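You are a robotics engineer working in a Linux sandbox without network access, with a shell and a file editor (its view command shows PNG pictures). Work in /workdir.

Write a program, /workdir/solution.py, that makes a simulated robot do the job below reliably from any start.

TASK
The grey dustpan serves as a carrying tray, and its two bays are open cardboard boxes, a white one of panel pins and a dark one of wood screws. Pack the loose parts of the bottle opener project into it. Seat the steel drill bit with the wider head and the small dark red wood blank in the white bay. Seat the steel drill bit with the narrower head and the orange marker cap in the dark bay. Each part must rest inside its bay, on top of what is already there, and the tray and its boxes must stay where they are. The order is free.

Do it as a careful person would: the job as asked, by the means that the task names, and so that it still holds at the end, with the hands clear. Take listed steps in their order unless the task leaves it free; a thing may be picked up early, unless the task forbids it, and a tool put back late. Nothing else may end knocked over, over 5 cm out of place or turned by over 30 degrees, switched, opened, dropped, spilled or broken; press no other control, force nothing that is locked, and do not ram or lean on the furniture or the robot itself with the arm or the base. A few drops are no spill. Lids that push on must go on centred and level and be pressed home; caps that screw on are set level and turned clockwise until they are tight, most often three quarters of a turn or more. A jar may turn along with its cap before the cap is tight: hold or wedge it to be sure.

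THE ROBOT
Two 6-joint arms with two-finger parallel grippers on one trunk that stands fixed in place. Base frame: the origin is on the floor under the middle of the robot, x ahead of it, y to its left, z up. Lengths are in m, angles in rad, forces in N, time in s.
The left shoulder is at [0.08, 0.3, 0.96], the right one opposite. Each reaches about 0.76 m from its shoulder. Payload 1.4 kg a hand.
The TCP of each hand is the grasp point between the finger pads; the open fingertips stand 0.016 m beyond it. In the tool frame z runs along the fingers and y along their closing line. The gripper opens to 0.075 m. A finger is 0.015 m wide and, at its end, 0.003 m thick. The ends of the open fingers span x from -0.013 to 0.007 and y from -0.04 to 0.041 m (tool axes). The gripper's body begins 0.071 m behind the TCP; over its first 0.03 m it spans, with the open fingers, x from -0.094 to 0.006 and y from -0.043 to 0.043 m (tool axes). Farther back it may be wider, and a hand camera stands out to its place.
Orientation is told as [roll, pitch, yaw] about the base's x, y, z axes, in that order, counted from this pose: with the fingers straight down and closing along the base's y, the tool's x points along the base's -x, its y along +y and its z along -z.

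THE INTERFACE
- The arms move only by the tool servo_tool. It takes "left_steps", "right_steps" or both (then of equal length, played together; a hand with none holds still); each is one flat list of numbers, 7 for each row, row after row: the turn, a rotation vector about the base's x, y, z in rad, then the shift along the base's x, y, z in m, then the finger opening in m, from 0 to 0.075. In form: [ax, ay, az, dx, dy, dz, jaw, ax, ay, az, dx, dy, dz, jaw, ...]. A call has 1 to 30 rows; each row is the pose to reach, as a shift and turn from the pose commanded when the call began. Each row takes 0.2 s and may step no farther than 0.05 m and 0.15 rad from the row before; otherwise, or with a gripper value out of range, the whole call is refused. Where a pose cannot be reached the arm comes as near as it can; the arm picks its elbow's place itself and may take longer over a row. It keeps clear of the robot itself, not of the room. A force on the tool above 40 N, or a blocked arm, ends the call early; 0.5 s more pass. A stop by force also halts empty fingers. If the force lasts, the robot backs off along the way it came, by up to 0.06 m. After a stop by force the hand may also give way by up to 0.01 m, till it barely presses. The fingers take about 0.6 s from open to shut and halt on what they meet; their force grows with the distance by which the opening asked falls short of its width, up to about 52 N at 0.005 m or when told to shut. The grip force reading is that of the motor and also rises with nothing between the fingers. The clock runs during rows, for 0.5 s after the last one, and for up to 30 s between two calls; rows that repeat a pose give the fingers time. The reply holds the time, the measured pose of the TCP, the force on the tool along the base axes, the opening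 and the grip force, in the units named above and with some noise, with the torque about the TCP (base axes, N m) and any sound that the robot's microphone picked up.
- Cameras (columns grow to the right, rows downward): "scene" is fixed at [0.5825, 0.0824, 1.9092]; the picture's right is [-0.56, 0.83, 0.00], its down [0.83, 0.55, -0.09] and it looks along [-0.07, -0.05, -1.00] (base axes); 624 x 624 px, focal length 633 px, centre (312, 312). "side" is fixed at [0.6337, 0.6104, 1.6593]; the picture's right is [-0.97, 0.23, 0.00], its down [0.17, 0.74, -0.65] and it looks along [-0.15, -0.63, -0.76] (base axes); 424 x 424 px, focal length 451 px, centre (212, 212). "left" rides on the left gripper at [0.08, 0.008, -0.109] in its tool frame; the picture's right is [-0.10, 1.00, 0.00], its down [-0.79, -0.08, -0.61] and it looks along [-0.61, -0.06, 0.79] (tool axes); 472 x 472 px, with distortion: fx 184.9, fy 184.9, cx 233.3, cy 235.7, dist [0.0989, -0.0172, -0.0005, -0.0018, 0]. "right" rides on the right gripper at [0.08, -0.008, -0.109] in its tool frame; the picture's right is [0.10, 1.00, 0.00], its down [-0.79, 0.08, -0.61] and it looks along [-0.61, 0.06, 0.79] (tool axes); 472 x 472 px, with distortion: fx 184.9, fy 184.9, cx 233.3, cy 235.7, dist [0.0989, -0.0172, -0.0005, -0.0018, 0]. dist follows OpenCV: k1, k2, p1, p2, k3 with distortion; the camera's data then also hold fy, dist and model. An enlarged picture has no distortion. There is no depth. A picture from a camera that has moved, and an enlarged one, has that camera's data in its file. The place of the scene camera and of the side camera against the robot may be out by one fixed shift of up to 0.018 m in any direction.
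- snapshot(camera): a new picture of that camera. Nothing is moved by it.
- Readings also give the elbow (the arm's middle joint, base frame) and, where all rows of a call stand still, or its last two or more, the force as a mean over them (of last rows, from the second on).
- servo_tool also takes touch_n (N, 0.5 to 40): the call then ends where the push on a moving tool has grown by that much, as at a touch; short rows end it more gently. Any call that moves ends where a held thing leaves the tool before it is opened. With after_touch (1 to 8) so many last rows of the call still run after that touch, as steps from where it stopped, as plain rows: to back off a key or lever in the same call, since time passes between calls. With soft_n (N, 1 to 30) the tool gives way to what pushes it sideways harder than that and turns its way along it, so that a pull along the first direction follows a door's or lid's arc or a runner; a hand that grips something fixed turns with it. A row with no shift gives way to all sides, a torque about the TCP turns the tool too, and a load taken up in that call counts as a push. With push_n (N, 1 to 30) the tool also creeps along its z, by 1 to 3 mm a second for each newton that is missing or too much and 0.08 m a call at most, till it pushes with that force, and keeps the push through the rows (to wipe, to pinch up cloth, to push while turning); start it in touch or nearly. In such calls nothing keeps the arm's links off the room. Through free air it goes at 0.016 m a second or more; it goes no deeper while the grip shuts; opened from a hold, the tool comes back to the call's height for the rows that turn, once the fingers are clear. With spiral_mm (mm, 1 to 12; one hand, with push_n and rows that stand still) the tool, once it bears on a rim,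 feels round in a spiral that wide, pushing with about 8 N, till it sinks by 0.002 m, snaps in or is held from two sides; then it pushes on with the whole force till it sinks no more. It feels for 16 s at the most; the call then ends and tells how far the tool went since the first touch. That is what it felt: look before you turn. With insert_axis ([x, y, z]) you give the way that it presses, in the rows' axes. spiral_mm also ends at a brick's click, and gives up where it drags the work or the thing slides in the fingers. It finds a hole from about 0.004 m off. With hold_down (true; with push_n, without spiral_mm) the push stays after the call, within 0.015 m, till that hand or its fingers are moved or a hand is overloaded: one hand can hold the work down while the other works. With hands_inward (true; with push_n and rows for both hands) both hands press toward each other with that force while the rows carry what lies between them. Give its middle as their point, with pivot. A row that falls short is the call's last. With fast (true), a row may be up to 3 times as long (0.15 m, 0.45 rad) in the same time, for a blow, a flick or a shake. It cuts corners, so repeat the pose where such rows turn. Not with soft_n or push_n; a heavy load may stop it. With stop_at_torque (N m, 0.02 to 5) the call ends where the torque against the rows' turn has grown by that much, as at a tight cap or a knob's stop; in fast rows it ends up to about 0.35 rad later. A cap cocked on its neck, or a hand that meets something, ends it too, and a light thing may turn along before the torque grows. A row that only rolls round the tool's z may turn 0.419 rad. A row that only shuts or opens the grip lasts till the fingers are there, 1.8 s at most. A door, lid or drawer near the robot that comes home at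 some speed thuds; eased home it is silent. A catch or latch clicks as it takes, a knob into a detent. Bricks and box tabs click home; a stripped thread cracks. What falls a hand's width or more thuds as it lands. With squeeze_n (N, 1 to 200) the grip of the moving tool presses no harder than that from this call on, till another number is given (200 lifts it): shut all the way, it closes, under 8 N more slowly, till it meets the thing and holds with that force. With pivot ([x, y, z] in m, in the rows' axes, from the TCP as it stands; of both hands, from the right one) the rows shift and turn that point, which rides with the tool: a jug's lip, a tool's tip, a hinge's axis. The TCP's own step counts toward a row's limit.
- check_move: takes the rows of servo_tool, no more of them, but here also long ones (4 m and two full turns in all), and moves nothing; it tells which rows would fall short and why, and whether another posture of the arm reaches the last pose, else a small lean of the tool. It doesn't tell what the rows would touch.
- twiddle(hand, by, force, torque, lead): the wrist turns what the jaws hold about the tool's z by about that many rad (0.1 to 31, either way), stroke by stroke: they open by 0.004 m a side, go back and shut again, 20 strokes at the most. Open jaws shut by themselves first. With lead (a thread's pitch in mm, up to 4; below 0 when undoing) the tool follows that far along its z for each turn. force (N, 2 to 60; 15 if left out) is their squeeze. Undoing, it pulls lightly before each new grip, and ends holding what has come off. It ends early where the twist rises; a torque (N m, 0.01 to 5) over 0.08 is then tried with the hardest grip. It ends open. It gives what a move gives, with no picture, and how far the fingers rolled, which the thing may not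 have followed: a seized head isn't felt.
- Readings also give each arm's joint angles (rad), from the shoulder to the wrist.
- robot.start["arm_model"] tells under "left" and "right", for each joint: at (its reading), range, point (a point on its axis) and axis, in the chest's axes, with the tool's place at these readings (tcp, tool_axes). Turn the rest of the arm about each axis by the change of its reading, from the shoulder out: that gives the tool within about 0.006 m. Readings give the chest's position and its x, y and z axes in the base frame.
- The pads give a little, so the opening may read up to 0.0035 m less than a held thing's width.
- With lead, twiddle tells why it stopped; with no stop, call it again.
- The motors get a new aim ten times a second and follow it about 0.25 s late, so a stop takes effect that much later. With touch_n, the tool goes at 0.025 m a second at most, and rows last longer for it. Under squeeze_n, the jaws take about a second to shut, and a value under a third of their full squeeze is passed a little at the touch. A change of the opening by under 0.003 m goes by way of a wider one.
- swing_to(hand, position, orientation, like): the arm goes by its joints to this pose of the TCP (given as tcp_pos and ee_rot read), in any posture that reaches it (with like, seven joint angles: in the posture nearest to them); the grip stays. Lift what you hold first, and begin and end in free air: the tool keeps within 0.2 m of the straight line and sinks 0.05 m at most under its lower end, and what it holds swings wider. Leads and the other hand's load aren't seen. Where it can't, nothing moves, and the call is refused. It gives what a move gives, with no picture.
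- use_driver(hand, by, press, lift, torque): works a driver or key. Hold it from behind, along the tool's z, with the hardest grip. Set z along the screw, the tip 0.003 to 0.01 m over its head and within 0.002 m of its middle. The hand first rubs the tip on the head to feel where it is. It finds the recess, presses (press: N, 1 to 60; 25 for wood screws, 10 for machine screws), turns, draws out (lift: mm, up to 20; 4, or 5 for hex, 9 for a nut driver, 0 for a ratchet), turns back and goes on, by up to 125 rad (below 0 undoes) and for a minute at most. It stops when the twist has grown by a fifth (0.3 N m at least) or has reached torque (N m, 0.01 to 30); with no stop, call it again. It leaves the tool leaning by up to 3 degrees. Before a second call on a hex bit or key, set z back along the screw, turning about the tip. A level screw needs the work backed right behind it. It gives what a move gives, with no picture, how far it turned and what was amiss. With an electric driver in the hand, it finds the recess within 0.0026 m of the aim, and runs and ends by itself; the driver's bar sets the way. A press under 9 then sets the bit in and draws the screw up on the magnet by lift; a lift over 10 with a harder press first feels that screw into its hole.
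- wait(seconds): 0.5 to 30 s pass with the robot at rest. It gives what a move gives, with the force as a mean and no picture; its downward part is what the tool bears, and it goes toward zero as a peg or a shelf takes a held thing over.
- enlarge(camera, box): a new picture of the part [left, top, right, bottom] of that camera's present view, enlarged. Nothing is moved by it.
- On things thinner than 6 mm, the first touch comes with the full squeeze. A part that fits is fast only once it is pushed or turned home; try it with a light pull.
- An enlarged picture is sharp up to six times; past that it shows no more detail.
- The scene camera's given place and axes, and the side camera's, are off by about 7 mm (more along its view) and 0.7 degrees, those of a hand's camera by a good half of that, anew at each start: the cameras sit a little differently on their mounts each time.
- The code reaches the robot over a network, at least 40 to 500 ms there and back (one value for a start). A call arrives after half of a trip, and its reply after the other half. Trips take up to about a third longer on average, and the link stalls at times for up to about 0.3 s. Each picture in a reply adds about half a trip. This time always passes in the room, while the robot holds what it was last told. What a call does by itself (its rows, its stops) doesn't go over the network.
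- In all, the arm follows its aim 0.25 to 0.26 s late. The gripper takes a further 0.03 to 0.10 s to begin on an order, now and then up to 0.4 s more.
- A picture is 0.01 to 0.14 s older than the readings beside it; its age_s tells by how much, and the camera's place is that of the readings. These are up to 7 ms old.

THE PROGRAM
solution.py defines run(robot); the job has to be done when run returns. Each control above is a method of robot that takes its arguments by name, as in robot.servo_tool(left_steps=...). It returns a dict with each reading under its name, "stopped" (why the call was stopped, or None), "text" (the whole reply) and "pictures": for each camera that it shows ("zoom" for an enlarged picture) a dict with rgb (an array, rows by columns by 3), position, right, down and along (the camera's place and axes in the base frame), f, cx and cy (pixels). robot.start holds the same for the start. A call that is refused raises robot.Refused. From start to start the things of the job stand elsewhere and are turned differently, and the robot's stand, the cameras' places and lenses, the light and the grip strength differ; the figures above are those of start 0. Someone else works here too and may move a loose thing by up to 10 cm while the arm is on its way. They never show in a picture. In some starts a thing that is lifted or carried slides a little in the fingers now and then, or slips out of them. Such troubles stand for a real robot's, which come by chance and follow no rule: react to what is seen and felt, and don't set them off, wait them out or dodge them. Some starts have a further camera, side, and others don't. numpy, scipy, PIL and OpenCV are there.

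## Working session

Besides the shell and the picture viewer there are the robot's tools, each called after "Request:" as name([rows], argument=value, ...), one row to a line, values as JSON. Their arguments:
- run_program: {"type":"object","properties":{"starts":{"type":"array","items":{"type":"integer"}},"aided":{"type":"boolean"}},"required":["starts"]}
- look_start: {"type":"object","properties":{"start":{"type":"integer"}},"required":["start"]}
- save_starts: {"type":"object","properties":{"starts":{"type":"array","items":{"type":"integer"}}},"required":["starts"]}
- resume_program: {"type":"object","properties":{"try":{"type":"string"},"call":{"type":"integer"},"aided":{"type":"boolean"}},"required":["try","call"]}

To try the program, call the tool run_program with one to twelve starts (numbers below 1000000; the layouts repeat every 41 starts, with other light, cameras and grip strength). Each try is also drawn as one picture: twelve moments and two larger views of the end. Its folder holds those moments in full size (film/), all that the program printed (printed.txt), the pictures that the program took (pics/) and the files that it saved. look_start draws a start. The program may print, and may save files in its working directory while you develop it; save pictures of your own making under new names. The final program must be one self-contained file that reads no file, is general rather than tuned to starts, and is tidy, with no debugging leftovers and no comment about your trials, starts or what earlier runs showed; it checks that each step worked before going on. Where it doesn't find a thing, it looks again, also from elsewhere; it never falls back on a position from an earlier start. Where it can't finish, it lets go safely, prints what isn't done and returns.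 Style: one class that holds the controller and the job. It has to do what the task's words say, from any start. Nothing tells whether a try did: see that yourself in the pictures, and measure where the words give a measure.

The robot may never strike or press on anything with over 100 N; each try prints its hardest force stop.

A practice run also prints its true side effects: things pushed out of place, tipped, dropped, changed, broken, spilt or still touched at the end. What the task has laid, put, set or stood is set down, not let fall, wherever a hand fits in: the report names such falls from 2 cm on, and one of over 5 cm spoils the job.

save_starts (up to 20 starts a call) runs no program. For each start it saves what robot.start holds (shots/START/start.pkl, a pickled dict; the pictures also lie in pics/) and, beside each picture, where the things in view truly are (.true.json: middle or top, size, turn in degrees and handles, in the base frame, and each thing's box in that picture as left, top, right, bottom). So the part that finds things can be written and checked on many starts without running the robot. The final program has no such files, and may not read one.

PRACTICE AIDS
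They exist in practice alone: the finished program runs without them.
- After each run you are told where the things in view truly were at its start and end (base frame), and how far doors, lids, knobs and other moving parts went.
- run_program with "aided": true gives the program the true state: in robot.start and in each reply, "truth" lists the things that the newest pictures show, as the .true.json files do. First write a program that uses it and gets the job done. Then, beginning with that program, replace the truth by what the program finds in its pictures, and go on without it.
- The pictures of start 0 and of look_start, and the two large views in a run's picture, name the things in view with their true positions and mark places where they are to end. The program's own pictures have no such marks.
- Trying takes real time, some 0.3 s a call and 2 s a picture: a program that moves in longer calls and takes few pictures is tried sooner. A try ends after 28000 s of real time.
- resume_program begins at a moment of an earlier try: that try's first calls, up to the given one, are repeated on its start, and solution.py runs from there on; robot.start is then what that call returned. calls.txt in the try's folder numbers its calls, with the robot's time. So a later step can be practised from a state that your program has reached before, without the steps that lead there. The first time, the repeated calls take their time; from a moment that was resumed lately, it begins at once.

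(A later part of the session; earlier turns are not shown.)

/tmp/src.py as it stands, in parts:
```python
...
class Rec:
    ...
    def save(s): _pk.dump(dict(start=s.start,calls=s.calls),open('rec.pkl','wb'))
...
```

```bash
cd /workdir && for d in runs/035_*; do echo "== $d $(md5sum < $d/solution.py)"; cat $d/printed.txt | tail -8; done; ls runs/035_start1026/film; ls runs/035_start1026/pics | tail -8
```

```text
== runs/035_start1013 b2d2fe764ba0cb2701976ac57c4a975b  -
The wide drill bit is seated in the white bay.
The wood blank is seated in the white bay.
The narrow drill bit is seated in the dark bay.
The marker cap is seated in the dark bay.
== runs/035_start1018 b2d2fe764ba0cb2701976ac57c4a975b  -
The wide drill bit is seated in the white bay.
The wood blank is seated in the white bay.
The narrow drill bit is seated in the dark bay.
The marker cap is seated in the dark bay.
== runs/035_start1020 b2d2fe764ba0cb2701976ac57c4a975b  -
The wide drill bit is seated in the white bay.
The wood blank is seated in the white bay.
The narrow drill bit is seated in the dark bay.
The marker cap is seated in the dark bay.
== runs/035_start1022 b2d2fe764ba0cb2701976ac57c4a975b  -
The wide drill bit is seated in the white bay.
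The wood blank is seated in the white bay.
The narrow drill bit is seated in the dark bay.
The marker cap is seated in the dark bay.
== runs/035_start1025 b2d2fe764ba0cb2701976ac57c4a975b  -
The wide drill bit is seated in the white bay.
The wood blank is seated in the white bay.
The narrow drill bit is seated in the dark bay.
The marker cap is seated in the dark bay.
== runs/035_start1026 b2d2fe764ba0cb2701976ac57c4a975b  -
The wide drill bit is seated in the white bay.
The wood blank is seated in the white bay.
The narrow drill bit is seated in the dark bay.
The marker cap is seated in the dark bay.
== runs/035_start1027 b2d2fe764ba0cb2701976ac57c4a975b  -
The wide drill bit is seated in the white bay.
The wood blank is seated in the white bay.
The narrow drill bit is seated in the dark bay.
The marker cap is seated in the dark bay.
== runs/035_start1030 b2d2fe764ba0cb2701976ac57c4a975b  -
The wide drill bit is seated in the white bay.
The wood blank is seated in the white bay.
The narrow drill bit is seated in the dark bay.
The marker cap is seated in the dark bay.
== runs/035_start1032 b2d2fe764ba0cb2701976ac57c4a975b  -
The wide drill bit is seated in the white bay.
The wood blank is seated in the white bay.
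The narrow drill bit is seated in the dark bay.
The marker cap is seated in the dark bay.
== runs/035_start1034 b2d2fe764ba0cb2701976ac57c4a975b  -
The wide drill bit is seated in the white bay.
The wood blank is seated in the white bay.
The narrow drill bit is seated in the dark bay.
The marker cap is seated in the dark bay.
== runs/035_start1037 b2d2fe764ba0cb2701976ac57c4a975b  -
The wide drill bit is seated in the white bay.
The wood blank is seated in the white bay.
The narrow drill bit is seated in the dark bay.
The marker cap is seated in the dark bay.
== runs/035_start1051 b2d2fe764ba0cb2701976ac57c4a975b  -
The wide drill bit is seated in the white bay.
The wood blank is seated in the white bay.
The narrow drill bit is seated in the dark bay.
The marker cap is seated in the dark bay.
00_0s.png
01_18s.png
02_42s.png
03_68s.png
04_111s.png
05_139s.png
06_164s.png
07_204s.png
08_248s.png
09_303s.png
10_358s.png
11_419s.png
281_right.json
281_right.png
282_zoom.json
282_zoom.png
291_scene.json
291_scene.png
292_zoom.json
292_zoom.png
```

```bash
cd /workdir && cat > /tmp/mont.py <<'E'
import glob, os
from PIL import Image, ImageDraw
ds = sorted(glob.glob('runs/035_*'))
W=480
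M = Image.new('RGB',(W*4,W*3))
for i,d in enumerate(ds):
    z = sorted(glob.glob(d+'/pics/*_zoom.png'), key=lambda p:int(os.path.basename(p).split('_')[0]))[-1]
    im = Image.open(z).convert('RGB'); im.thumbnail((W,W))
    ImageDraw.Draw(im).text((5,5), d[-4:], fill=(255,255,0))
    M.paste(im,((i%4)*W,(i//4)*W))
M.save('/tmp/end035.png')
E
python3 /tmp/mont.py
```

```text
(no output)
```

View /tmp/end035.png

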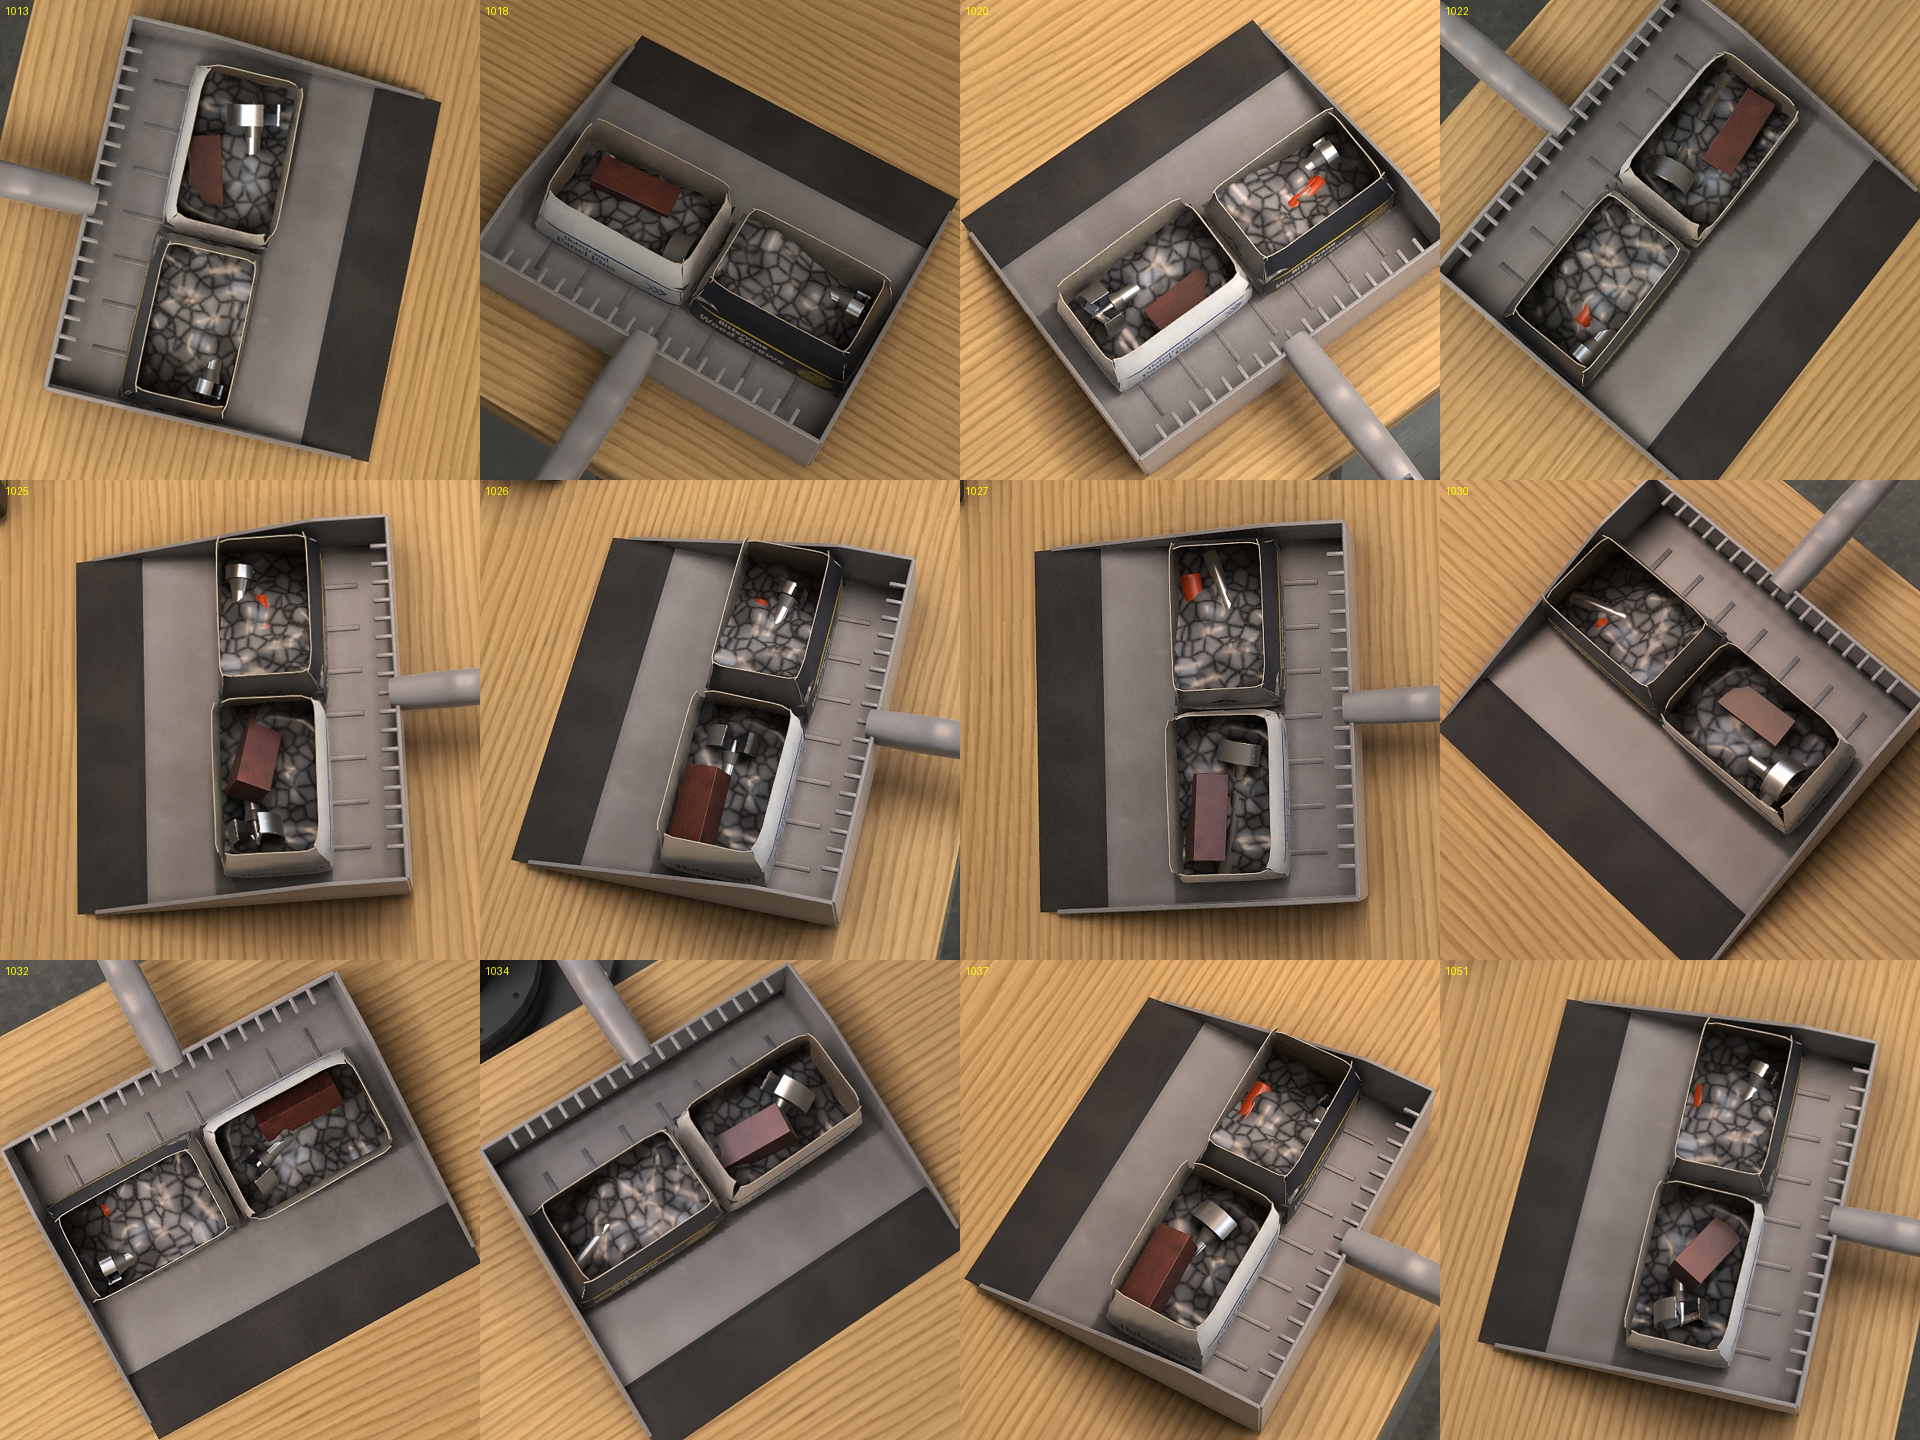

